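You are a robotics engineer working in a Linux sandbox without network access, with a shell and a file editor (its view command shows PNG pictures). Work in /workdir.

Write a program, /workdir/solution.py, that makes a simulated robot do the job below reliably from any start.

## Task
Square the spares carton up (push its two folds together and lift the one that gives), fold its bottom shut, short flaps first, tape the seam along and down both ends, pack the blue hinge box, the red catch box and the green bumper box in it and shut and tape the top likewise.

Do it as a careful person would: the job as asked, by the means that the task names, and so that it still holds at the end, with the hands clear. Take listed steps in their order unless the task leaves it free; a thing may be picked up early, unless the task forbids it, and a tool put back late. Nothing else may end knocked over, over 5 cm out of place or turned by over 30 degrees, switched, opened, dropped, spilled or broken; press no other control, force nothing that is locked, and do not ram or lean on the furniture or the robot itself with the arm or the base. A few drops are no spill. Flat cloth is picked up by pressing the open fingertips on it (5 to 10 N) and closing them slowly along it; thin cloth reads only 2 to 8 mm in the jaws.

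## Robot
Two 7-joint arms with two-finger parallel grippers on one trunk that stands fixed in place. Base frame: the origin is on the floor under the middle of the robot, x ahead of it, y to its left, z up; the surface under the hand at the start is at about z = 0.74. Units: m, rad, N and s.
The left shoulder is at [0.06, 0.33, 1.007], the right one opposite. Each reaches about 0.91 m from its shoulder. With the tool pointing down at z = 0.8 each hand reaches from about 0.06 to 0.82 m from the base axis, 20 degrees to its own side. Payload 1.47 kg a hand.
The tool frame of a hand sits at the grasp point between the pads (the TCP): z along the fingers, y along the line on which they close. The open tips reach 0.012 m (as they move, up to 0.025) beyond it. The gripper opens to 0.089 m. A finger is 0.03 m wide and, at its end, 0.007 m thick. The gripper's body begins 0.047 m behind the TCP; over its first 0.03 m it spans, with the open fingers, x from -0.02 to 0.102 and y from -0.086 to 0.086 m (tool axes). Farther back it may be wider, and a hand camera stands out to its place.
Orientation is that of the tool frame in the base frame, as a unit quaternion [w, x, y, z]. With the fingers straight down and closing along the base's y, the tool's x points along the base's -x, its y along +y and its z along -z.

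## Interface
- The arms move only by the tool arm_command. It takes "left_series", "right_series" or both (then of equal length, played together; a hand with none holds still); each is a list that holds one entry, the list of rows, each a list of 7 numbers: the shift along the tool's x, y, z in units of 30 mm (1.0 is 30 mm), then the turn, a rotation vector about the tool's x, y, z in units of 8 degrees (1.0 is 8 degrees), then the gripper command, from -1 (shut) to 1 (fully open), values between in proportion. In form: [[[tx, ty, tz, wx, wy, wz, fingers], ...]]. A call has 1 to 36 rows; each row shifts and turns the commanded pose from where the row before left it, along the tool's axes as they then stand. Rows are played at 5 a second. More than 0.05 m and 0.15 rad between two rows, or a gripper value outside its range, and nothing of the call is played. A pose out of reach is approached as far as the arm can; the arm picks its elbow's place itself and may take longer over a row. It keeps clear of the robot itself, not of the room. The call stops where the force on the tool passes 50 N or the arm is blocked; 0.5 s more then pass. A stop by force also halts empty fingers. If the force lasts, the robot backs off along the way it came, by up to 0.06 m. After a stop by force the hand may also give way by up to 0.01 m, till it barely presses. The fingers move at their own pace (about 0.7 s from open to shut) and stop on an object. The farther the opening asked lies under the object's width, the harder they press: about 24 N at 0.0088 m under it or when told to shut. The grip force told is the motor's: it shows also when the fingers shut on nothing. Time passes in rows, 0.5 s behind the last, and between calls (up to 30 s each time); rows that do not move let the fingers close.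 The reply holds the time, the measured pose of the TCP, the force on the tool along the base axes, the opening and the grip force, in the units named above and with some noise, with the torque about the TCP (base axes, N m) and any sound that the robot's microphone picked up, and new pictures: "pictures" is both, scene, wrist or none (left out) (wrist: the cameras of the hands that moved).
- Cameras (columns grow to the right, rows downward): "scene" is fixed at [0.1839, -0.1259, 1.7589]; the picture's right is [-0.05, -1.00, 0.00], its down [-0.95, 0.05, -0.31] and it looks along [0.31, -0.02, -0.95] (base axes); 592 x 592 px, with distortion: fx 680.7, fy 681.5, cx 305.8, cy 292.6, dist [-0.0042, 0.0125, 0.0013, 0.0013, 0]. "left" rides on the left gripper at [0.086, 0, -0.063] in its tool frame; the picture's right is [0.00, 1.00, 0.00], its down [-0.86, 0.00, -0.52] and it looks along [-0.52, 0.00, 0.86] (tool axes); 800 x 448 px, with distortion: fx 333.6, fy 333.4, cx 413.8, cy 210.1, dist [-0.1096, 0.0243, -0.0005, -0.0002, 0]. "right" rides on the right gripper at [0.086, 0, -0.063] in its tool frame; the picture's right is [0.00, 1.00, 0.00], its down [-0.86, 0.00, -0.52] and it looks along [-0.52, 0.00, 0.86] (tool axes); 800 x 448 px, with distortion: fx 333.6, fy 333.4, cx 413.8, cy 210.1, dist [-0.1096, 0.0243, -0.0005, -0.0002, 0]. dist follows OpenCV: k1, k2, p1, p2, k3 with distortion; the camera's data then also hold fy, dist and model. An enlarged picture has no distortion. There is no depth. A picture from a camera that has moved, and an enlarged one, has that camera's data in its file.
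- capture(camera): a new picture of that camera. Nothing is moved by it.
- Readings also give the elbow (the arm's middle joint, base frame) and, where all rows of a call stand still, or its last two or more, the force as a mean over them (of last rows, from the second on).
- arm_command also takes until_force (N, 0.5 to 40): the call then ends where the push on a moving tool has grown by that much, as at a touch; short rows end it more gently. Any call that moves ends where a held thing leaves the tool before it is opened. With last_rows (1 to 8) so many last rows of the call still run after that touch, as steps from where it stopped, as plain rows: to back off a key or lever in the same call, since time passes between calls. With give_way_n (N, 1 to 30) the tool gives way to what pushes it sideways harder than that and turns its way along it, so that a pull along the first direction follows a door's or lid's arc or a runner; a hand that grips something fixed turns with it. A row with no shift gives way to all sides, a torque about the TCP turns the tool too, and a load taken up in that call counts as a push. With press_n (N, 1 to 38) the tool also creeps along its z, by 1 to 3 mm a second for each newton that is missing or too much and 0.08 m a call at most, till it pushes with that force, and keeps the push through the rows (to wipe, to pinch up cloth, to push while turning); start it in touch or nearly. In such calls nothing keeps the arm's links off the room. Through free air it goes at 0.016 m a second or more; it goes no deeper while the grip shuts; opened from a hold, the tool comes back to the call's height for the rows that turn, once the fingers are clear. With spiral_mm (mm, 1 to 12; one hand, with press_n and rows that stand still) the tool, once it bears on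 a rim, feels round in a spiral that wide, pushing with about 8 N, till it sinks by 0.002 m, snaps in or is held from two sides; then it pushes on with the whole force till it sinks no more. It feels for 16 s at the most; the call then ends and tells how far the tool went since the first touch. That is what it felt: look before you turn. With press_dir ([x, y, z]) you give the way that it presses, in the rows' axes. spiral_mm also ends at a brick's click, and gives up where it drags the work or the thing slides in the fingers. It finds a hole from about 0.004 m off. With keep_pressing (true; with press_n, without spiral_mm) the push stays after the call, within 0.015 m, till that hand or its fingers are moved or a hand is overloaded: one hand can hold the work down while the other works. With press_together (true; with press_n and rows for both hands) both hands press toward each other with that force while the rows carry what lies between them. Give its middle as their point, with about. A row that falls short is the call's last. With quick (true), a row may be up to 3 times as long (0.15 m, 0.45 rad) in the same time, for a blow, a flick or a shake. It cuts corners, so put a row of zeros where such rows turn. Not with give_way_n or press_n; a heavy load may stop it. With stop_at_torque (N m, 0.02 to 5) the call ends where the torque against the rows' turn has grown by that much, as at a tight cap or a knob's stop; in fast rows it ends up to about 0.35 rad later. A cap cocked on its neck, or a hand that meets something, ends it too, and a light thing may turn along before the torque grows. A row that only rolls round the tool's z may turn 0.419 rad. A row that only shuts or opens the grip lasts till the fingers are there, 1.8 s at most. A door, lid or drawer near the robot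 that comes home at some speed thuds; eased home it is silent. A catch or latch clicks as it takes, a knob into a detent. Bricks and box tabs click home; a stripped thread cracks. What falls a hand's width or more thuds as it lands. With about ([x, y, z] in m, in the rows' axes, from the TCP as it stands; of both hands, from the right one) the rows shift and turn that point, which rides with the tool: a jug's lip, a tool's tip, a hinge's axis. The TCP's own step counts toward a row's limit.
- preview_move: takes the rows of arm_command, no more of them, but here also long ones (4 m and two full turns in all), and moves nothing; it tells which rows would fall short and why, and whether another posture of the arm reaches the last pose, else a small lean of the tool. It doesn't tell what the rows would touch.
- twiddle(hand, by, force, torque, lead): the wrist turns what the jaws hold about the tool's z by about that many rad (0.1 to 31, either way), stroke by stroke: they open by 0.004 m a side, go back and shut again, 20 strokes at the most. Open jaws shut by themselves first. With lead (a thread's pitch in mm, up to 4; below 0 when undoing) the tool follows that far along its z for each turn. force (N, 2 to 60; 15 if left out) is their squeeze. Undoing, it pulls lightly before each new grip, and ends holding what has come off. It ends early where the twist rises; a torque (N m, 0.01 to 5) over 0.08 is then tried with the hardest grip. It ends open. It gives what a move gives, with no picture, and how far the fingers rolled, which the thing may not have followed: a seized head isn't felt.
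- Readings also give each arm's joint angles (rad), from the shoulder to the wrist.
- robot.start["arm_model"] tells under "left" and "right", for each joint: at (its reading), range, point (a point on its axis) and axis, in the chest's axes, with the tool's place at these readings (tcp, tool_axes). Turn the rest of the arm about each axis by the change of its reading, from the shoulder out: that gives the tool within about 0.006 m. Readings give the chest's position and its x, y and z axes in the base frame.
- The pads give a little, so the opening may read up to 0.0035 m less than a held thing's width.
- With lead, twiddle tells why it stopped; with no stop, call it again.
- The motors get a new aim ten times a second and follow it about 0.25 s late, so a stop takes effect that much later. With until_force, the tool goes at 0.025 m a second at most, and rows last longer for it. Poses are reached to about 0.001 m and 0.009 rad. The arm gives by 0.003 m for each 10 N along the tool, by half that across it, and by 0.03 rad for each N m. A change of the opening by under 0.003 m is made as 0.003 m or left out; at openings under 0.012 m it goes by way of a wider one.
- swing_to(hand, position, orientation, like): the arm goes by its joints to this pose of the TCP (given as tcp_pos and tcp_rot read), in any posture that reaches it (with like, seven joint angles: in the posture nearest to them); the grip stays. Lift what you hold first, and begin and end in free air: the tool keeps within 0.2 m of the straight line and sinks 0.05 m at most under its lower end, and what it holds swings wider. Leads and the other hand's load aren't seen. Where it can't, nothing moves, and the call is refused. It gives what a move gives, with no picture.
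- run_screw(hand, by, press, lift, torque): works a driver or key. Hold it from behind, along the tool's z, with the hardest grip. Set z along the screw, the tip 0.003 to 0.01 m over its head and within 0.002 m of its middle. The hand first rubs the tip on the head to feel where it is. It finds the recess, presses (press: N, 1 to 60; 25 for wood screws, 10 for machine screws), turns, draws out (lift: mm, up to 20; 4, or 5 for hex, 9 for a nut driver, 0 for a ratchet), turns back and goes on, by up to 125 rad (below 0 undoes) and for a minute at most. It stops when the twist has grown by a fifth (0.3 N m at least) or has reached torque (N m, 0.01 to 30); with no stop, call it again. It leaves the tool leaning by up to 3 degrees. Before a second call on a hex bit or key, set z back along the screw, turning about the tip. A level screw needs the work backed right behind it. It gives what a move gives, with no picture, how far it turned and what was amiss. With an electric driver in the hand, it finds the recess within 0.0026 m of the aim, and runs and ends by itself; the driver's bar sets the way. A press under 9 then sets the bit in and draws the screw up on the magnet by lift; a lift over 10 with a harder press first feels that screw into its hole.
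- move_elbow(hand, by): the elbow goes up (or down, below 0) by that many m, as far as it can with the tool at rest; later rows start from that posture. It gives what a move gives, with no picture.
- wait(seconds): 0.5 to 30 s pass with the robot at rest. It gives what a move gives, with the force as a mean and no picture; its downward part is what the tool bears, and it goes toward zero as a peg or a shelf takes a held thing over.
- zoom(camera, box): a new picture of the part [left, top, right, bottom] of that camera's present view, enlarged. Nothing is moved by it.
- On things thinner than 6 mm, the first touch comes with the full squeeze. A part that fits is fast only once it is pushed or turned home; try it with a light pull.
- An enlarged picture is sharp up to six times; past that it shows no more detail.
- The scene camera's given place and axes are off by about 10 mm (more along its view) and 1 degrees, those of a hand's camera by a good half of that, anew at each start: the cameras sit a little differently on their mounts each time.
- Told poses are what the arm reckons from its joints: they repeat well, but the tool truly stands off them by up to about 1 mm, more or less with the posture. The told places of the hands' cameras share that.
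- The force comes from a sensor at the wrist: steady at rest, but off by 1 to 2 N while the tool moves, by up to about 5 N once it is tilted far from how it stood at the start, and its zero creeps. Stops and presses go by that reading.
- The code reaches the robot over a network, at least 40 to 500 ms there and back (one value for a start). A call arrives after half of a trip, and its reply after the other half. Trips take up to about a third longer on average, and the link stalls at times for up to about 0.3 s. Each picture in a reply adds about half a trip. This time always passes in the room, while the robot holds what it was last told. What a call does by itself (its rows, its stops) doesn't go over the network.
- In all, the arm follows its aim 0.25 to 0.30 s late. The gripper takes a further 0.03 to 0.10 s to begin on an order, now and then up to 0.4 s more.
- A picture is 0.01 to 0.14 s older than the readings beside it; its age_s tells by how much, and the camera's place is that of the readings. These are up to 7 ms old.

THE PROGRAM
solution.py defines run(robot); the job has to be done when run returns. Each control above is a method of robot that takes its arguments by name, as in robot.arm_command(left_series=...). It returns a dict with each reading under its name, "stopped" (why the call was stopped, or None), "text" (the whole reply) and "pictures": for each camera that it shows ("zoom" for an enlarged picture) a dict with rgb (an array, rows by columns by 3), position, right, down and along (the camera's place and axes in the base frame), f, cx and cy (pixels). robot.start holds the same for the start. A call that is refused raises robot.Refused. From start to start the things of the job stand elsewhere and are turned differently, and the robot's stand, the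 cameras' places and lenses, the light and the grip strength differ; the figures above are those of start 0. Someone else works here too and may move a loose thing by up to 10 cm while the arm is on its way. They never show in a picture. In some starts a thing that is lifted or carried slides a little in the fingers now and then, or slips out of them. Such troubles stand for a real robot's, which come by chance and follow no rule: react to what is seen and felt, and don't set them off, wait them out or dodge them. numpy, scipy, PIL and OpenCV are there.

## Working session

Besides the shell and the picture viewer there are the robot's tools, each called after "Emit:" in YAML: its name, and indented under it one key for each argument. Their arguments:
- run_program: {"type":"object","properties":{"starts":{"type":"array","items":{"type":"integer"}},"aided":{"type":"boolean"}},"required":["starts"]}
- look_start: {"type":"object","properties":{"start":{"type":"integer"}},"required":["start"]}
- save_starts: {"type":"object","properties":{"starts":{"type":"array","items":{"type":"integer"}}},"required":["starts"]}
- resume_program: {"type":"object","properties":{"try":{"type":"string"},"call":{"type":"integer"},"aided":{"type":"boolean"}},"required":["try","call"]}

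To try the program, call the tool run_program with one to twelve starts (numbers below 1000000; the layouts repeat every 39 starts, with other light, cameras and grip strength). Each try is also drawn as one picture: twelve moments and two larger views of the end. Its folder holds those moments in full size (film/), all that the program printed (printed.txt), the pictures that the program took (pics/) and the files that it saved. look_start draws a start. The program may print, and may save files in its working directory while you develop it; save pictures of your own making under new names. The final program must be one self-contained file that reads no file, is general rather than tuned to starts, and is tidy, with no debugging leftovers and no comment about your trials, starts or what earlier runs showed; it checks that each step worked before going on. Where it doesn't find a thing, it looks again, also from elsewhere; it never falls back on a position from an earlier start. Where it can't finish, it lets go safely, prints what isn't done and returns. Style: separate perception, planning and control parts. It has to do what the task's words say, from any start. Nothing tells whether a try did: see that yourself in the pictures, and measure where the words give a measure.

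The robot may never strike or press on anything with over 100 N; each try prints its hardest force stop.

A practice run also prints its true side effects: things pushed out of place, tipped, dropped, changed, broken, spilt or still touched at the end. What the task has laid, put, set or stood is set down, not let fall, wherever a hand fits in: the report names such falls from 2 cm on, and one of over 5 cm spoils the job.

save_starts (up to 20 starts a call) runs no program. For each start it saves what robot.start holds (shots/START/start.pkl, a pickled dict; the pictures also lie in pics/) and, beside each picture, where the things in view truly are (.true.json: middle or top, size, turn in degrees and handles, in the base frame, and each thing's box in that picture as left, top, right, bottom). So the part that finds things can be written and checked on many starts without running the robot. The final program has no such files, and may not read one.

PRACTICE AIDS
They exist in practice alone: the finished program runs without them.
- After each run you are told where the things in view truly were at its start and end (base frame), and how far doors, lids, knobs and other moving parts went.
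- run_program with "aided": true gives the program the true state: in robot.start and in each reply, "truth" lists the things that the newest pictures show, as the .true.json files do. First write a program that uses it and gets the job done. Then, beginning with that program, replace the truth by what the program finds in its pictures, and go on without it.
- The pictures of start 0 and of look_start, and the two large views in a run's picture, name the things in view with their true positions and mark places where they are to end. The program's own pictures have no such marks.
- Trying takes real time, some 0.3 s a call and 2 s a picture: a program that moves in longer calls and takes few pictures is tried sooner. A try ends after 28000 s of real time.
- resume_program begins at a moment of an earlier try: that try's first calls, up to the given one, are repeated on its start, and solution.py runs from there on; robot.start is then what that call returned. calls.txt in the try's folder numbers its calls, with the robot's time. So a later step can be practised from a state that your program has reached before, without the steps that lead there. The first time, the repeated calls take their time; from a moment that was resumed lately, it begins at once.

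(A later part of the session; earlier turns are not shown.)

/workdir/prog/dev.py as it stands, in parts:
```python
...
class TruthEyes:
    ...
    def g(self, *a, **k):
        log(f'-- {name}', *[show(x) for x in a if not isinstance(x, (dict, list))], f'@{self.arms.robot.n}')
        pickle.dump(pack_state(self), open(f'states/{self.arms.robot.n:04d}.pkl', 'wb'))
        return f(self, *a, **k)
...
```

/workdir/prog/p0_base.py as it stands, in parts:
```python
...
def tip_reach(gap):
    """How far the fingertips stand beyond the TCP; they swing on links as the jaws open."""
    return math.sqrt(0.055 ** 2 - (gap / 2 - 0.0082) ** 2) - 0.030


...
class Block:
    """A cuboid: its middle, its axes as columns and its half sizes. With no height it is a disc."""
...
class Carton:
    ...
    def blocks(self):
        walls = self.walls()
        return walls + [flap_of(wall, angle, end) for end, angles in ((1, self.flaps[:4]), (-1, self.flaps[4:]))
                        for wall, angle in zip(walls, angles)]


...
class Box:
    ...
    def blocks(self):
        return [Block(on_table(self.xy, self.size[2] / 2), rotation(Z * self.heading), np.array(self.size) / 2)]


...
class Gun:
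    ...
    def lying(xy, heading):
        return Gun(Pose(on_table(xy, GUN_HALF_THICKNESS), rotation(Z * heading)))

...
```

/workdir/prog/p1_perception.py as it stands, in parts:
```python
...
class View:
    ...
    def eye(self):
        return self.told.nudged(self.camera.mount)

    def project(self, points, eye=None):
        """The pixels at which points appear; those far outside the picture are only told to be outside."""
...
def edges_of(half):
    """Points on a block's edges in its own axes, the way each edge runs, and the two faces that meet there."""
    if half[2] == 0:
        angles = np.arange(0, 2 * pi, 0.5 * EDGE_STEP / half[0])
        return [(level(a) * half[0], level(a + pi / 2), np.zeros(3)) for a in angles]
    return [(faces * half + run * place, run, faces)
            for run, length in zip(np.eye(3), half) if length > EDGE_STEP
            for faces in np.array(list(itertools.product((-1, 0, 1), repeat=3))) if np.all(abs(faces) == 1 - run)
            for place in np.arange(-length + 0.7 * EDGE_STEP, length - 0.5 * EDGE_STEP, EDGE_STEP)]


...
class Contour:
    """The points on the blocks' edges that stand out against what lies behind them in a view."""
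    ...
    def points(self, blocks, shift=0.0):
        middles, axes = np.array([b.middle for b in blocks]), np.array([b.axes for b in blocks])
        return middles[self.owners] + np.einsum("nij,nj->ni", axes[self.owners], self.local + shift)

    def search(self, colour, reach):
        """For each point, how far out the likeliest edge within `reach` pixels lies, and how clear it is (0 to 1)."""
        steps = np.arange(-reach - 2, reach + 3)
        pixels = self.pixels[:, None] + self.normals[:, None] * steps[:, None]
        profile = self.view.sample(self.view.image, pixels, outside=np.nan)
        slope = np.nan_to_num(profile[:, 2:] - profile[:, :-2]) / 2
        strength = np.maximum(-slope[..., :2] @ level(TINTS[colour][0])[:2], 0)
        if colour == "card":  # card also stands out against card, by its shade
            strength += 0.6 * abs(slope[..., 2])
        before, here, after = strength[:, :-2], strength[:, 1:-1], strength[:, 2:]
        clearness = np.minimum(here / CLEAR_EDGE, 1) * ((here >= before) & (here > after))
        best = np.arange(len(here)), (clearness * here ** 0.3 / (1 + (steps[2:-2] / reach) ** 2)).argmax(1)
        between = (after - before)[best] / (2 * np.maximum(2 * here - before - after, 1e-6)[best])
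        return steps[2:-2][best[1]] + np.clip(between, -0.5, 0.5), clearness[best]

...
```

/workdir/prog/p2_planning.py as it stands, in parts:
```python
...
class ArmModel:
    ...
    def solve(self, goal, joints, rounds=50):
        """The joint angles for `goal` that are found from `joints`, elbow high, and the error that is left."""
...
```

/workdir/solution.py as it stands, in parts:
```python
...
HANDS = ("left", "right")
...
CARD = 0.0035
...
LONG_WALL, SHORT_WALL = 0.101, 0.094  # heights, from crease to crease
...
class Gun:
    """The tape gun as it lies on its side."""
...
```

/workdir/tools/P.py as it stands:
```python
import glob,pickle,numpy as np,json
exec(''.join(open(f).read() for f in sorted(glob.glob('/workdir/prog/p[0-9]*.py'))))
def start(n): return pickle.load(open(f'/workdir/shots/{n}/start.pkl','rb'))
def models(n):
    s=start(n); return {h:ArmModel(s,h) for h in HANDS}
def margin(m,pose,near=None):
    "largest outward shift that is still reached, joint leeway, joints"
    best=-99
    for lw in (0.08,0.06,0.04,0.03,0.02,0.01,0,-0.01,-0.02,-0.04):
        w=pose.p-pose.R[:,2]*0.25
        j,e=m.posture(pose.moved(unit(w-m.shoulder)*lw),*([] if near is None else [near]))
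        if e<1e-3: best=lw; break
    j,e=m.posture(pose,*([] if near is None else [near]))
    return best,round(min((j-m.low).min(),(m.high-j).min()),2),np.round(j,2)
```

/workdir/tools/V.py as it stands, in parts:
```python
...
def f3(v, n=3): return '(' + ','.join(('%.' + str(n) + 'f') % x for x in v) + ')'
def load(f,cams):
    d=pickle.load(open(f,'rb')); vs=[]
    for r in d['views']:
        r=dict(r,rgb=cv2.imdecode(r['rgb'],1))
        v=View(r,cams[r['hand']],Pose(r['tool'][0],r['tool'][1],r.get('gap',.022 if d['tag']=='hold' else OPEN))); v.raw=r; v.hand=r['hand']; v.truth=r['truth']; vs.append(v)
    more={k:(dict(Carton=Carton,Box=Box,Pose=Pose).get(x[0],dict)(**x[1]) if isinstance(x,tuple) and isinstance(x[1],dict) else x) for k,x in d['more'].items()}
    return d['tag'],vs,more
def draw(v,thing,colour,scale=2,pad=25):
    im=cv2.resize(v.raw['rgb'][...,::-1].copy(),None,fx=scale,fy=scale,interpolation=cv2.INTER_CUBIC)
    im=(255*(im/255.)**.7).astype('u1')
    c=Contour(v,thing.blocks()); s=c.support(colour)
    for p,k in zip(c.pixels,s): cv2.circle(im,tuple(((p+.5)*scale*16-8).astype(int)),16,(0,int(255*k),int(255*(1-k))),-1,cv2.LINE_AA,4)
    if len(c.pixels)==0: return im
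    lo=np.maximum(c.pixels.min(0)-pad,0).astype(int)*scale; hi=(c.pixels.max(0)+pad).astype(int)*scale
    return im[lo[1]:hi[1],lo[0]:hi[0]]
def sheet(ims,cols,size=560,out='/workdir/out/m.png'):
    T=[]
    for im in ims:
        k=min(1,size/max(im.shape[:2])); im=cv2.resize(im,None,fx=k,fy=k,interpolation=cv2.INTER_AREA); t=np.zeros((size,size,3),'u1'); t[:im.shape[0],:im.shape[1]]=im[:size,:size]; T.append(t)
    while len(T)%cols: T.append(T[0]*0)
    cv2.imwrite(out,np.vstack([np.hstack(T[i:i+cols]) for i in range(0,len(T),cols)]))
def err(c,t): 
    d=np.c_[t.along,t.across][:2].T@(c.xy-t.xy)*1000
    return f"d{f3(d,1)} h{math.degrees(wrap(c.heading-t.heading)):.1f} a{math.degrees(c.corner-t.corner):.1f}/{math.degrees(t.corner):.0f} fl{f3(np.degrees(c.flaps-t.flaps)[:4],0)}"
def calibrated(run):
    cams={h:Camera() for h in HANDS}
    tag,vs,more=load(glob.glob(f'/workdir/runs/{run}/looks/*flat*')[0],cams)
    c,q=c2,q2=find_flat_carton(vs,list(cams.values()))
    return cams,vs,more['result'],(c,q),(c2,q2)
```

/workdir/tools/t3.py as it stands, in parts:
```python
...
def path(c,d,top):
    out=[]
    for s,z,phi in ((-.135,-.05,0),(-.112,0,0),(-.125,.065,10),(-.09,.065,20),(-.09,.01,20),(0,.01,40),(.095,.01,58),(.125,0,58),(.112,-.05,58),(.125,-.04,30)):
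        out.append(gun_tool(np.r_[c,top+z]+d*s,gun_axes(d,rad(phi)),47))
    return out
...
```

View /workdir/out/m.png

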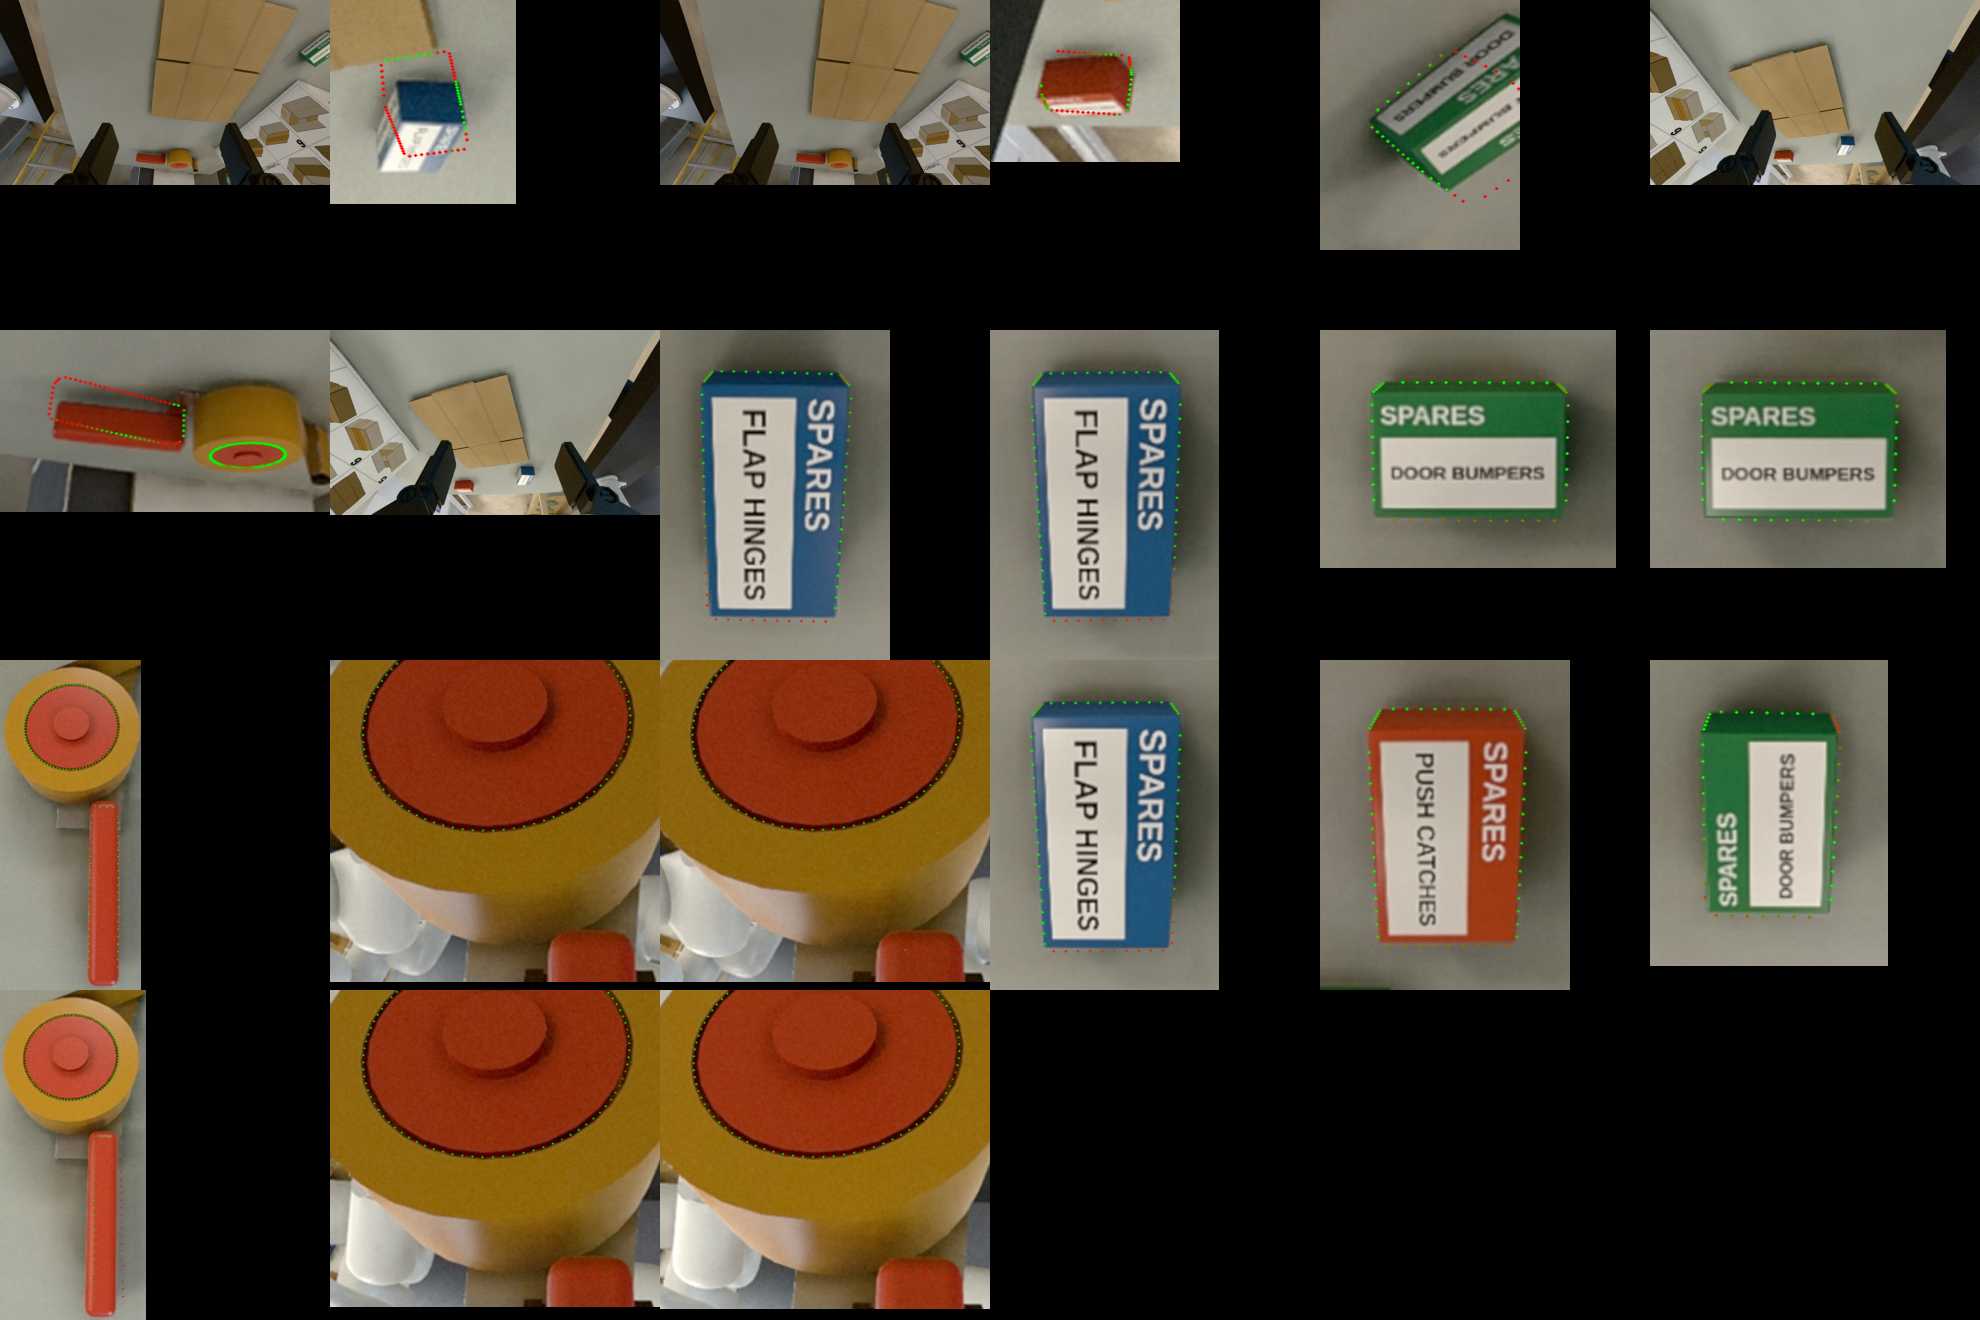

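```bash
cd /workdir; python3 - <<'E'
f='prog/p1_perception.py'; s=open(f).read()
s=s.replace('''        if colour == "card":  # card also stands out against card, by its shade
            strength += 0.6 * abs(slope[..., 2])
''','''        # Card also stands out against card, by its shade; the other things are darker than the table.
        strength += 0.6 * (abs(slope[..., 2]) if colour == "card" else np.maximum(slope[..., 2], 0))
''')
open(f,'w').write(s)
E
for r in 052_start2 052_start3 050_start4; do python3 tools/ev.py $r box,gun,hold; done
```

```text
0012 blue ('(-0.3,-0.5)', 3.2, (0.095, 0.052, 0.036)) q0.48 0.3s
0012 red ('(-2.7,-13.8)', -56.2, (0.075, 0.048, 0.038)) q0.32 0.3s
0012 green ('(4.9,-6.2)', -77.1, (0.04, 0.028, 0.06)) q0.26 0.3s
0012 ('(-61.1,643.1)', -154.0) q0.55 0.3s
0016 green ('(-0.2,-0.7)', -1.0, (0.06, 0.04, 0.028)) q0.76 0.3s
0028 green ('(-0.2,-1.0)', 1.3, (0.06, 0.04, 0.028)) q0.69 0.3s
0032 blue ('(-1.0,-0.2)', -1.3, (0.095, 0.052, 0.036)) q0.70 0.2s
0044 blue ('(0.5,-0.3)', 1.2, (0.095, 0.052, 0.036)) q0.62 0.2s
0048 red ('(-0.9,-0.3)', -1.0, (0.075, 0.048, 0.038)) q0.72 0.2s
0060 red ('(-0.1,-1.3)', 0.7, (0.075, 0.048, 0.038)) q0.67 0.2s
0012 blue ('(-4.3,-40.1)', 21.6, (0.095, 0.052, 0.036)) q0.14 0.2s
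0012 red ('(-3.4,-10.8)', -81.3, (0.075, 0.048, 0.038)) q0.39 0.2s
0012 green ('(5.3,-10.2)', -86.6, (0.06, 0.04, 0.028)) q0.37 0.2s
0012 ('(-1.9,13.2)', -16.1) q0.75 0.2s
0016 blue ('(-1.3,1.2)', -0.2, (0.095, 0.052, 0.036)) q0.72 0.2s
0028 blue ('(-2.4,0.3)', 0.6, (0.095, 0.052, 0.036)) q0.79 0.2s
0032 green ('(-2.2,1.1)', 0.3, (0.06, 0.04, 0.028)) q0.77 0.2s
0044 green ('(-1.6,0.1)', -0.2, (0.06, 0.04, 0.028)) q0.82 0.2s
0164 ('(1.5,-3.6)', 1.4) q0.70 0.1s
0170 (-57.6,-15.5,2.1) (-58.2,-16.6,2.6) (0.9,0.7,-0.8) beta 48.3 q0.97
0203 (-57.6,-15.6,2.4) (-57.9,-16.5,3.4) (0.8,0.3,-0.8) beta 48.6 q0.96
0265 blue ('(-2.3,0.3)', 0.7, (0.095, 0.052, 0.036)) q0.79 0.2s
0287 red ('(-2.0,-0.2)', -0.5, (0.075, 0.048, 0.038)) q0.82 0.2s
0319 green ('(-1.2,1.1)', -0.7, (0.06, 0.04, 0.028)) q0.71 0.2s
0366 ('(2.4,-2.6)', 1.2) q0.69 0.1s
0372 (-57.9,-15.6,2.6) (-57.8,-17.4,3.4) (0.8,0.3,-0.7) beta 48.1 q0.95
0408 (-58.9,-15.7,2.5) (-58.5,-17.3,3.6) (0.9,0.9,-0.6) beta 48.9 q0.94
0012 blue ('(-0.9,-22.8)', -41.6, (0.095, 0.052, 0.036)) q0.21 0.2s
0012 red ('(1.3,-3.9)', -0.3, (0.075, 0.048, 0.038)) q0.71 0.2s
0012 green ('(-6.4,-1.5)', -2.2, (0.06, 0.04, 0.028)) q0.57 0.2s
0012 ('(4.2,6.1)', -0.9) q0.88 0.2s
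0016 blue ('(-2.7,-1.2)', -0.4, (0.095, 0.052, 0.036)) q0.48 0.1s
0028 blue ('(3.4,-0.3)', 2.0, (0.095, 0.052, 0.036)) q0.51 0.2s
0032 red ('(-0.0,-2.8)', -1.0, (0.075, 0.048, 0.038)) q0.41 0.1s
0044 red ('(-1.2,-0.3)', 8.9, (0.075, 0.048, 0.038)) q0.35 0.1s
0060 green ('(0.8,-1.4)', 3.0, (0.06, 0.04, 0.028)) q0.55 0.1s
0072 green ('(2.2,-1.8)', -0.7, (0.06, 0.04, 0.028)) q0.67 0.1s
```

View /workdir/out/m.png

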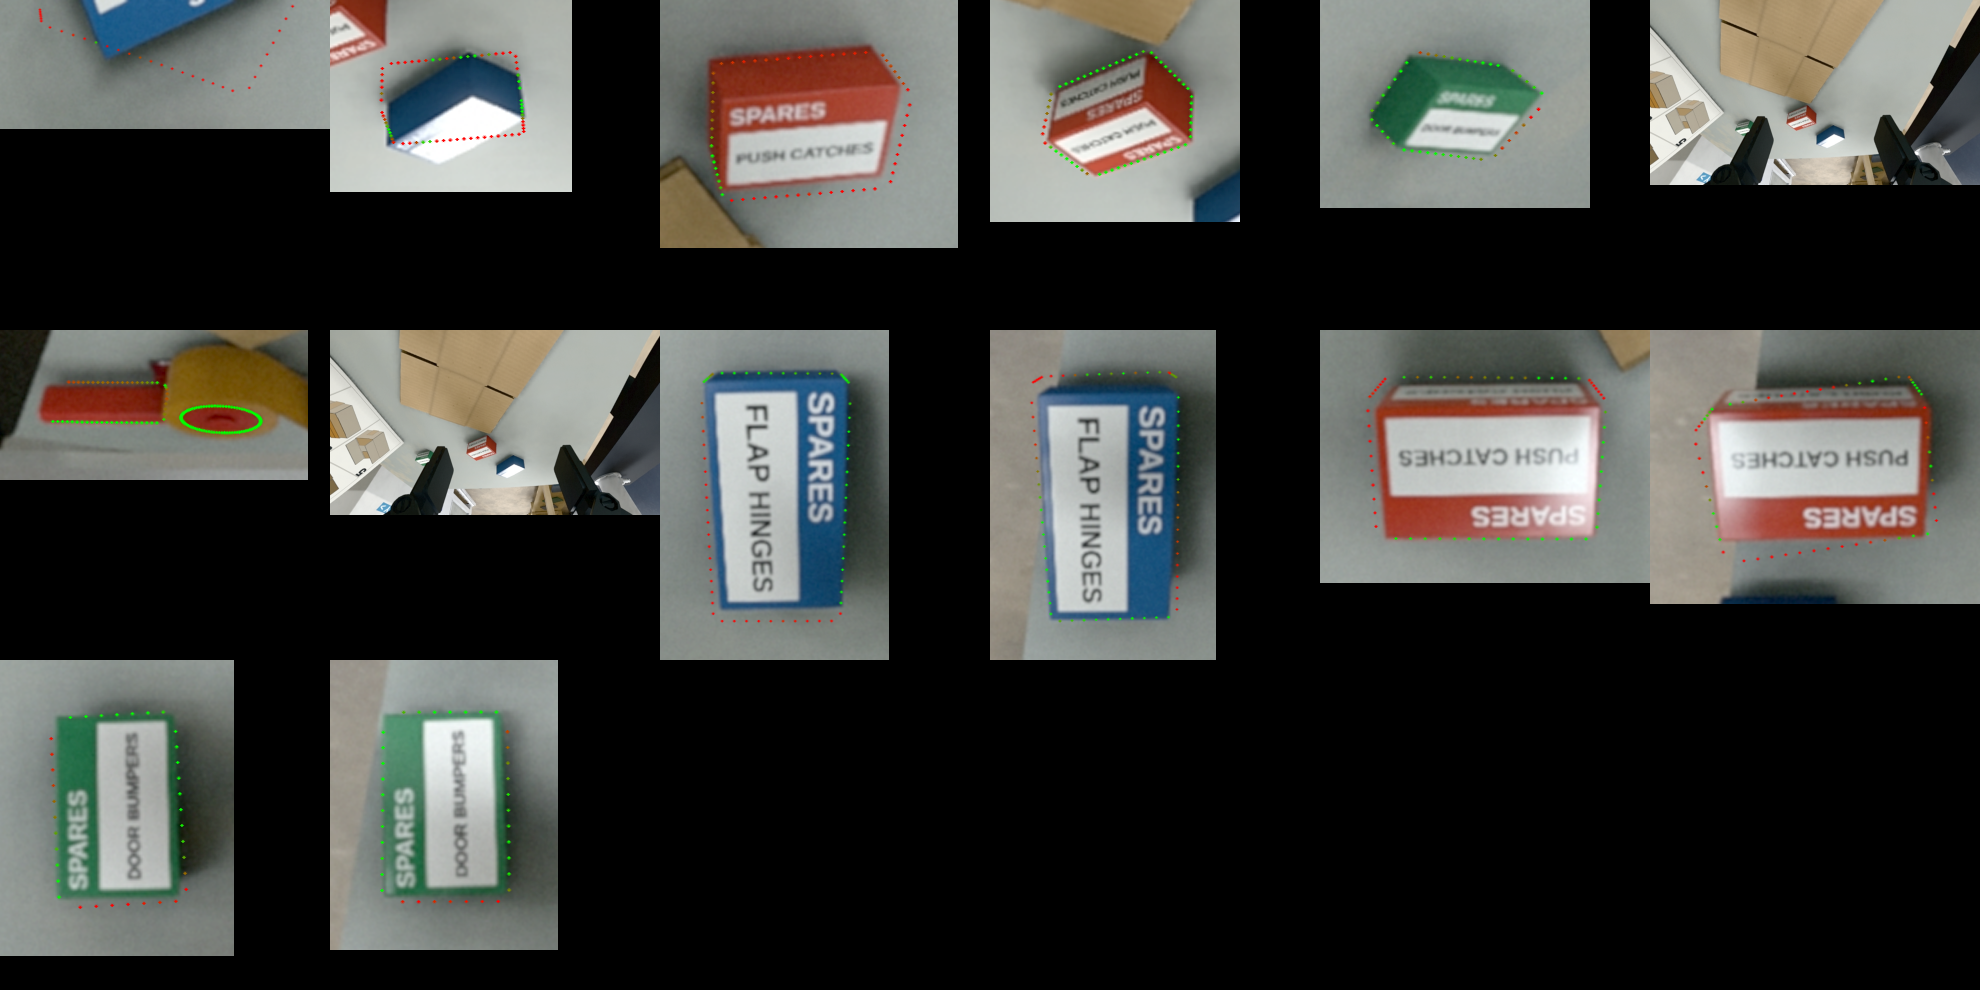

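```bash
cd /workdir; python3 - <<'E'
import json,glob,collections
S=collections.defaultdict(list)
for n in range(39):
    for f in glob.glob(f'/workdir/shots/{n}/**/*scene*.true.json',recursive=True):
        d=json.load(open(f)); d=d if isinstance(d,list) else d.get('things',d)
        for t in d:
            if 'size' in t: S[t['name']].append(tuple(t['size']))
for k,v in S.items(): print(k,collections.Counter(v).most_common(6),len(v))
E
cat > /tmp/a.py <<'E'
exec(open('/workdir/tools/V.py').read())
for run in ('039_start1','052_start2','052_start3','050_start4'):
    d=pickle.load(open(glob.glob(f'/workdir/runs/{run}/looks/*flat*')[0],'rb'))
    print(run,[(v['hand'],v['f'],v['fy'],v['cx'],v['cy'],v['dist'],v.get('model')) for v in d['views'][:2]])
    print([ (t['name'],t['size']) for t in d['views'][0]['truth'] if 'box' in t['name']])
E
python3 /tmp/a.py
```

```text
blue hinge box [((0.095, 0.052, 0.036), 39)] 39
spares carton inside [((0.188, 0.128), 39)] 39
red catch box [((0.075, 0.048, 0.038), 39)] 39
green bumper box [((0.06, 0.04, 0.028), 39)] 39
spares carton [((0.2, 0.101, 0.004), 32)] 32
red tape gun [((0.307, 0.125, 0.058), 16)] 16
leaflet [((0.42, 0.193, 0.265), 8)] 8
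039_start1 [('left', 333.6, 333.4, 413.8, 210.1, array([-0.1096,  0.0243, -0.0005, -0.0002,  0.    ]), 'radial'), ('right', 333.6, 333.4, 413.8, 210.1, array([-0.1096,  0.0243, -0.0005, -0.0002,  0.    ]), 'radial')]
[('blue hinge box', [0.095, 0.052, 0.036]), ('red catch box', [0.075, 0.048, 0.038]), ('green bumper box', [0.06, 0.04, 0.028])]
052_start2 [('left', 333.6, 333.4, 413.8, 210.1, array([-0.1096,  0.0243, -0.0005, -0.0002,  0.    ]), 'radial'), ('right', 333.6, 333.4, 413.8, 210.1, array([-0.1096,  0.0243, -0.0005, -0.0002,  0.    ]), 'radial')]
[('blue hinge box', [0.095, 0.052, 0.036]), ('red catch box', [0.075, 0.048, 0.038]), ('green bumper box', [0.06, 0.04, 0.028])]
052_start3 [('left', 333.6, 333.4, 413.8, 210.1, array([-0.1096,  0.0243, -0.0005, -0.0002,  0.    ]), 'radial'), ('right', 333.6, 333.4, 413.8, 210.1, array([-0.1096,  0.0243, -0.0005, -0.0002,  0.    ]), 'radial')]
[('blue hinge box', [0.095, 0.052, 0.036]), ('red catch box', [0.075, 0.048, 0.038]), ('green bumper box', [0.06, 0.04, 0.028])]
050_start4 [('left', 333.6, 333.4, 413.8, 210.1, array([-0.1096,  0.0243, -0.0005, -0.0002,  0.    ]), 'radial'), ('right', 333.6, 333.4, 413.8, 210.1, array([-0.1096,  0.0243, -0.0005, -0.0002,  0.    ]), 'radial')]
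[('blue hinge box', [0.095, 0.052, 0.036]), ('red catch box', [0.075, 0.048, 0.038]), ('green bumper box', [0.06, 0.04, 0.028])]
```

```bash
cd /workdir; cat > /tmp/b.py <<'E'
exec(open('/workdir/tools/V.py').read())
import copy
def gather(run,cams,files):
    items=[]
    for f in files:
        tag,vs,more=load(f,cams); t=more['result']
        if tag in('flat','carton'):
            if tag=='carton' and (t.flaps[:4]>1.2).sum()>2: continue
            items+=[(v,t,'card',tag) for v in vs]
        if tag=='box' and len(vs)==1: items+=[(vs[0],t,more['colour'],tag)]
    return items
for run in ('052_start2','052_start3','050_start4'):
  for extra in (0,1):
    cams,*_=calibrated(run)
    items=gather(run,cams,sorted(glob.glob(f'/workdir/runs/{run}/looks/*.pkl')))
    for h in HANDS:
        I=[i for i in items if i[0].hand==h]; cam=cams[h]; m0=cam.mount.copy(); L0=I[0][0].lens.copy()
        val=np.r_[cam.mount,0,0,0]; sp=np.r_[np.full(3,.02),np.full(3,.05),np.array([.05,20,20])*(1 if extra else 1e-4)]
        def setv(v):
            cam.mount=v[:6]
            for i in I:
                L=L0.copy(); L[0,0]*=1+v[6]; L[1,1]*=1+v[6]; L[:2,2]+=v[7:9]; i[0].lens=L
        for reach in (12,8,5,4,3,3):
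            setv(val); C=[(Contour(v,t.blocks()),t.blocks(),c) for v,t,c,_ in I]
            o,cl=map(np.concatenate,zip(*(c.search(col,reach) for c,b,col in C)))
            kind=np.concatenate([np.full(len(c.pixels),5. if col!='card' else 1.) for c,b,col in C])
            def sh(v):
                setv(v); return np.concatenate([((c.view.project(c.points(b))-c.pixels)*c.normals).sum(1) for c,b,_ in C])
            J=np.column_stack([sh(val+s) for s in np.diag(sp*.001)])/.001; st=np.zeros(9)
            for _ in range(8):
                w=kind*.1*cl**2/(1+((o-J@st)/(.3*reach))**2)**2
                st=np.linalg.solve(J.T@(J*w[:,None])+np.eye(9),J.T@(w*o)-val/sp)
            val=val+st*sp
        setv(val)
        r=o-J@st; good=cl>.9
        print(run,h,'own',f3(np.r_[m0[:3]*1000,np.degrees(m0[3:])],1),'true',f3(np.r_[val[:3]*1000,np.degrees(val[3:6]),val[6]*100,val[7:]],1),'res card %.2f box %.2f'%(np.median(r[good&(kind==1)]),np.median(r[good&(kind>1)]) if (kind>1).any() else 0),'mad %.2f'%np.median(abs(r[good])))
E
python3 /tmp/b.py
```

```text
052_start2 left own (-4.2,-7.2,-3.8,0.4,-0.6,-0.2) true (-4.1,-6.0,-7.5,0.6,-0.8,-0.1,0.0,-0.0,-0.0) res card 0.19 box -0.14 mad 0.43
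052_start2 right own (1.7,0.6,-4.4,-0.3,0.5,0.3) true (0.5,-2.1,-6.8,-0.7,0.6,0.7,0.0,-0.0,-0.0) res card 0.02 box 0.00 mad 0.59
052_start2 left own (-4.2,-7.2,-3.8,0.4,-0.6,-0.2) true (-4.4,-6.3,-10.4,0.2,-0.7,-0.2,1.0,0.1,1.9) res card 0.10 box 0.03 mad 0.40
052_start2 right own (1.7,0.6,-4.4,-0.3,0.5,0.3) true (-1.3,-3.0,3.6,1.0,-0.6,0.7,-2.5,-9.8,-10.3) res card 0.03 box 0.00 mad 0.42
052_start3 left own (-0.2,-4.2,-2.6,0.2,0.5,-0.0) true (0.9,-6.0,-4.4,0.1,0.4,0.1,0.0,-0.0,0.0) res card 0.10 box -0.43 mad 0.51
052_start3 right own (-4.7,4.0,-5.4,0.3,0.4,-0.9) true (-9.3,5.6,-6.9,0.5,0.8,-0.8,-0.0,-0.0,0.0) res card -0.03 box 0.00 mad 0.56
052_start3 left own (-0.2,-4.2,-2.6,0.2,0.5,-0.0) true (0.8,-6.4,-8.0,-0.4,0.5,0.1,1.0,0.8,2.4) res card 0.06 box -0.11 mad 0.52
052_start3 right own (-4.7,4.0,-5.4,0.3,0.4,-0.9) true (-9.7,5.5,-3.8,0.3,-0.1,-0.9,-0.6,-5.8,1.0) res card -0.03 box 0.00 mad 0.53
050_start4 left own (2.8,4.7,-13.0,-0.7,0.7,0.2) true (2.2,9.0,-20.0,-0.1,0.7,0.8,0.0,-0.0,0.0) res card -0.02 box -0.16 mad 0.58
050_start4 right own (-1.3,1.0,-2.8,0.3,-0.2,0.3) true (-3.2,-1.7,-3.2,-0.3,-0.0,0.6,-0.0,-0.0,-0.0) res card 0.04 box 0.00 mad 0.57
050_start4 left own (2.8,4.7,-13.0,-0.7,0.7,0.2) true (0.4,8.4,-25.7,-0.6,0.2,0.8,1.1,-4.4,2.7) res card 0.01 box 0.06 mad 0.54
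050_start4 right own (-1.3,1.0,-2.8,0.3,-0.2,0.3) true (-0.4,-0.6,-0.8,0.5,-1.0,0.7,-0.3,-4.1,-3.7) res card 0.03 box 0.00 mad 0.55
```

```bash
cd /workdir; cat > /tmp/c.py <<'E'
exec(open('/workdir/tools/V.py').read())
MOUNT_SPREAD=np.r_[.008,.008,.015,np.full(3,rad(.8))]
for FLAP,FLAP_INSET in ((.071,.004),(.070,.003),(.069,.003),(.072,.003)):
  print(FLAP,FLAP_INSET)
  for run in ('039_start1','052_start2','052_start3','050_start4'):
    cams,vs,t,(c,q),_=calibrated(run)
    print(run,err(c,t).split(' a')[0],round(q,3),[f3(np.r_[k.mount[:3]*1000,np.degrees(k.mount[3:])],1) for k in cams.values()])
E
python3 /tmp/c.py
```

```text
0.071 0.004
039_start1 d(0.4,0.8) h-0.3 0.884 ['(1.2,0.3,-11.8,0.4,0.1,0.2)', '(0.4,0.9,-0.1,-0.3,-0.3,0.5)']
052_start2 d(-0.3,0.3) h0.1 0.853 ['(-5.6,-7.9,-3.2,0.3,-0.5,-0.2)', '(1.6,-0.3,-4.7,-0.4,0.6,0.4)']
052_start3 d(1.0,-1.7) h-0.2 0.899 ['(-0.6,-4.2,-2.6,0.2,0.5,-0.1)', '(-5.8,4.4,-6.3,0.4,0.6,-1.0)']
050_start4 d(0.3,0.5) h0.6 0.873 ['(4.2,6.7,-16.3,-0.4,0.5,0.3)', '(-1.2,0.8,-2.9,0.2,-0.2,0.4)']
0.07 0.003
039_start1 d(0.5,0.9) h-0.3 0.886 ['(1.4,-2.2,-10.2,0.1,0.2,0.2)', '(-0.8,-0.5,1.6,-0.5,-0.2,0.6)']
052_start2 d(-1.2,0.5) h0.2 0.903 ['(-3.5,-7.5,-2.3,0.3,-0.6,-0.2)', '(1.0,0.1,-7.0,-0.3,0.5,0.2)']
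052_start3 d(0.6,-1.3) h-0.4 0.89 ['(0.1,-6.8,-1.2,-0.1,0.6,0.1)', '(-5.2,1.7,-4.0,-0.0,0.4,-0.8)']
050_start4 d(0.1,0.2) h0.5 0.897 ['(6.8,6.9,-18.5,-0.4,0.2,0.3)', '(0.7,-1.3,-1.5,-0.1,-0.5,0.3)']
0.069 0.003
039_start1 d(1.3,0.6) h-0.2 0.815 ['(-1.6,-2.3,-5.8,0.1,0.7,0.3)', '(-1.5,-0.3,4.9,-0.4,-0.2,0.4)']
052_start2 d(-2.5,0.9) h0.2 0.869 ['(-0.8,-6.6,-0.9,0.4,-0.8,-0.4)', '(0.6,0.6,-5.5,-0.2,0.4,0.1)']
052_start3 d(-0.9,-1.0) h-0.7 0.817 ['(1.2,-3.1,4.4,0.5,0.4,0.4)', '(-1.3,0.2,1.3,-0.3,-0.3,-0.8)']
050_start4 d(-0.5,0.4) h0.7 0.851 ['(7.3,5.2,-15.7,-0.7,0.3,0.1)', '(-0.0,-3.0,0.4,-0.3,-0.5,0.0)']
0.072 0.003
039_start1 d(0.1,1.2) h-0.2 0.873 ['(0.9,-2.3,-12.8,0.1,0.1,0.1)', '(-1.2,1.7,-4.0,-0.2,-0.0,0.6)']
052_start2 d(-0.2,1.0) h0.0 0.873 ['(-4.9,-7.2,-6.8,0.4,-0.6,-0.1)', '(3.0,-0.3,-7.0,-0.4,0.4,0.3)']
052_start3 d(0.5,-1.6) h-0.2 0.921 ['(-0.3,-3.5,-5.5,0.3,0.4,-0.1)', '(-5.4,5.8,-9.0,0.5,0.6,-0.9)']
050_start4 d(1.0,1.1) h0.6 0.857 ['(2.1,8.1,-19.7,-0.3,0.6,0.4)', '(-1.5,-0.2,-6.9,0.1,0.0,0.4)']
```

```bash
cd /workdir; cat > tools/bundle.py <<'E'
exec(open('/workdir/tools/V.py').read())
MOUNT_SPREAD=np.r_[.008,.008,.015,np.full(3,rad(.8))]
TINTS['finger']=(0,0,0)
G=dict(FLAP=.071,FLAP_INSET=.004,LONG_WALL=.101,SHORT_WALL=.094,FW=.0155,FT=.0065,FR=0.,FG=0.,BS=0.,CU=.034,CV=.010,CW=.0255,CR=.0365,HU=-.094,HV=-.017,HL=.065,HW=.010,HH=.016)
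names=list(G); G0=np.array(list(G.values()))
def fingers(tool):
    return [Block(tool.p+tool.R@[0,s*(tool.gap/2+FG+FT/2),tip_reach(tool.gap)+FR-.0055],tool.R,np.array([FW,FT/2,.0055])) for s in (-1,1)]
def blocks(kind,t,v):
    if kind=='finger': return fingers(v.tool)
    if kind=='gun':
        P=Gun.lying(t['xy'],t['heading']).pose
        return [Block(P.p+P.R@[CU,CV,CW],P.R,np.array([CR,CR,0])),Block(P.p+P.R@[HU,HV,0],P.R,np.array([HL,HW,HH]))]
    if kind=='box': return replace(t,size=tuple(np.array(t.size)+BS)).blocks()
    return t.blocks()
items=[]; C=[]
for cal,runs in (('039_start1',['039_start1','042_start1','044_start1','046_start1','048_start1']),('052_start2',['052_start2']),('052_start3',['052_start3']),('050_start4',['050_start4'])):
    cams,*_=calibrated(cal); C+=list(cams.values())
    for run in runs:
      for f in sorted(glob.glob(f'/workdir/runs/{run}/looks/*.pkl')):
        try: tag,vs,more=load(f,cams)
        except Exception as e: continue
        t=more['result']
        if tag in('flat','carton') and not (t.flaps[:4]>1.2).sum()>2: items+=[(v,'carton',t,'card') for v in vs]
        if tag=='box' and len(vs)==1 and t: items+=[(vs[0],'box',t,more['colour'])]
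        if tag=='gun' and len(vs)==1: items+=[(vs[0],'gun',t,'red')]
        if tag=='flat':
            items+=[(vs[1],'gun',load(f.replace('flat_0','gun_4'),cams)[2]['result'],'red')] if os.path.exists(f.replace('flat_0','gun_4')) else []
            for v in vs:
                import copy; w=copy.copy(v); w.clear=np.ones_like(v.clear); items.append((w,'finger',None,'finger'))
print(len(items))
EDGE_STEP=.005
val=np.r_[G0,np.concatenate([c.mount for c in C])]; v0=np.r_[G0,np.zeros(6*len(C))]; sp=np.r_[np.full(len(G0),.003),np.tile(MOUNT_SPREAD,len(C))]
def setv(v):
    globals().update(zip(names,v[:len(G0)]))
    for i,c in enumerate(C): c.mount=v[len(G0)+6*i:][:6]
W=dict(carton=.3,box=2,gun=2,finger=5)
for reach in (10,7,5,4,3,3):
    setv(val); K=[]
    for v,kind,t,col in items:
        b=blocks(kind,t,v); c=Contour(v,b); c.share=c.local/np.maximum(np.array([x.half for x in b])[c.owners],1e-9); K.append(c)
    o,cl=map(np.concatenate,zip(*(c.search(i[3],reach) for c,i in zip(K,items))))
    kinds=np.concatenate([[i[1]]*len(c.pixels) for c,i in zip(K,items)]); wk=np.array([W[k] for k in kinds])
    def sh(v):
        setv(v); out=[]
        for c,(vw,kind,t,col) in zip(K,items):
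            b=blocks(kind,t,vw); c.local=c.share*np.array([x.half for x in b])[c.owners]; out.append(((c.view.project(c.points(b))-c.pixels)*c.normals).sum(1))
        return np.concatenate(out)
    J=np.column_stack([sh(val+s) for s in np.diag(sp*.001)])/.001; st=np.zeros(len(val))
    for _ in range(8):
        w=wk*.3*cl**2/(1+((o-J@st)/(.3*reach))**2)**2
        st=np.linalg.solve(J.T@(J*w[:,None])+np.eye(len(val)),J.T@(w*o)-(val-v0)/sp)
    val=val+st*sp
setv(val); r=o-J@st
print({n:round(x*1000,2) for n,x in zip(names,val)})
for k in W: g=(kinds==k)&(cl>.9); print(k,g.sum(),(kinds==k).sum(),'median %.2f mad %.2f'%(np.median(r[g]),np.median(abs(r[g]))))
for c in C: print(f3(np.r_[c.mount[:3]*1000,np.degrees(c.mount[3:])],1))
pickle.dump([c.mount for c in C],open('/workdir/out/mounts.pkl','wb'))
class T:
    def __init__(s,b): s.b=b
    def blocks(s): return s.b
sheet([draw(v,T(blocks(k,t,v)),col,3,10) for v,k,t,col in items if k=='finger'][::6]+[draw(v,T(blocks(k,t,v)),col,3,10) for v,k,t,col in items if k=='gun'][:8],4,480)
E
time python3 tools/bundle.py
```

```text
175Traceback (most recent call last):
  File "/workdir/tools/bundle.py", line 40, in <module>
    b=blocks(kind,t,v); c=Contour(v,b); c.share=c.local/np.maximum(np.array([x.half for x in b])[c.owners],1e-9); K.append(c)
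  File "/workdir/tools/bundle.py", line 11, in blocks
    P=Gun.lying(t['xy'],t['heading']).pose
                ~^^^^^^
TypeError: 'NoneType' object is not subscriptable

real	0m35.785s
user	0m31.766s
sys	0m4.131s
```

View /workdir/out/m.png

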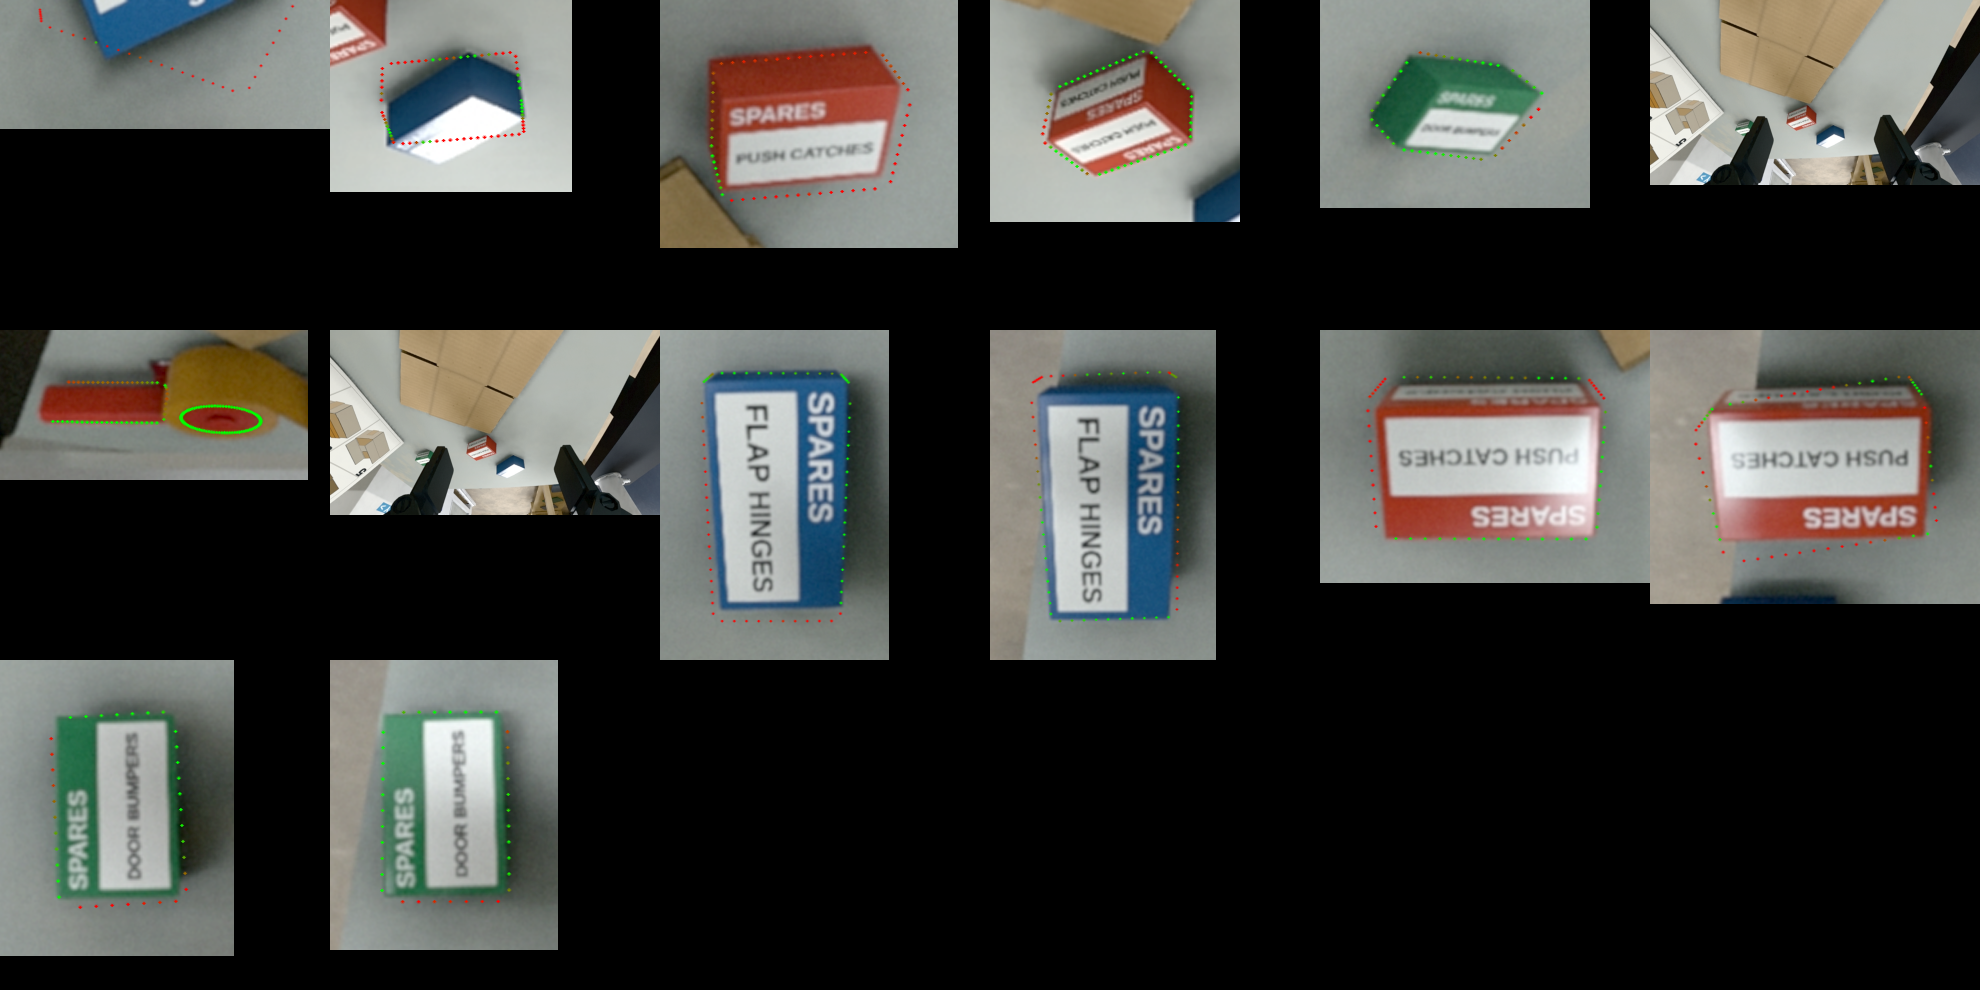

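```bash
cd /workdir; python3 - <<'E'
f='prog/p1_perception.py'; s=open(f).read()
s=s.replace('''            for run, length in zip(np.eye(3), half) if length > EDGE_STEP
''','''            for run, length in zip(np.eye(3), half) if length > CARD / 2
''').replace('''            for place in np.arange(-length + 0.7 * EDGE_STEP, length - 0.5 * EDGE_STEP, EDGE_STEP)]''','''            for place in np.linspace(-length, length, 4 + int(2 * length / EDGE_STEP))[1:-1]]''')
open(f,'w').write(s)
E
sed -i "s/^print(len(items))/items=[i for i in items if i[1]=='finger' or i[2] is not None]; print(len(items))/" tools/bundle.py; time python3 tools/bundle.py
```

```text
174
{'FLAP': np.float64(70.85), 'FLAP_INSET': np.float64(3.08), 'LONG_WALL': np.float64(101.16), 'SHORT_WALL': np.float64(93.4), 'FW': np.float64(14.29), 'FT': np.float64(7.49), 'FR': np.float64(-0.0), 'FG': np.float64(0.61), 'BS': np.float64(-0.37), 'CU': np.float64(36.34), 'CV': np.float64(9.92), 'CW': np.float64(26.44), 'CR': np.float64(37.34), 'HU': np.float64(-88.38), 'HV': np.float64(-17.1), 'HL': np.float64(63.04), 'HW': np.float64(10.67), 'HH': np.float64(11.4)}
carton 40791 42137 median -0.01 mad 0.53
box 2055 2132 median -0.01 mad 0.75
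gun 1351 1372 median 0.00 mad 0.36
finger 880 1344 median -0.09 mad 0.83
(0.7,1.0,-12.4,0.5,0.0,0.1)
(0.3,2.7,-1.3,-0.1,-0.3,0.6)
(-3.4,-6.2,-7.2,0.5,-0.9,-0.3)
(1.7,-1.9,-7.2,-0.6,0.6,0.5)
(1.0,-6.6,-4.5,-0.0,0.4,0.1)
(-6.7,4.6,-7.3,0.4,0.6,-0.9)
(4.5,7.9,-20.6,-0.3,0.4,0.5)
(-2.5,0.4,-4.4,0.0,-0.1,0.5)
real	1m26.378s
user	1m25.678s
sys	0m5.983s
```

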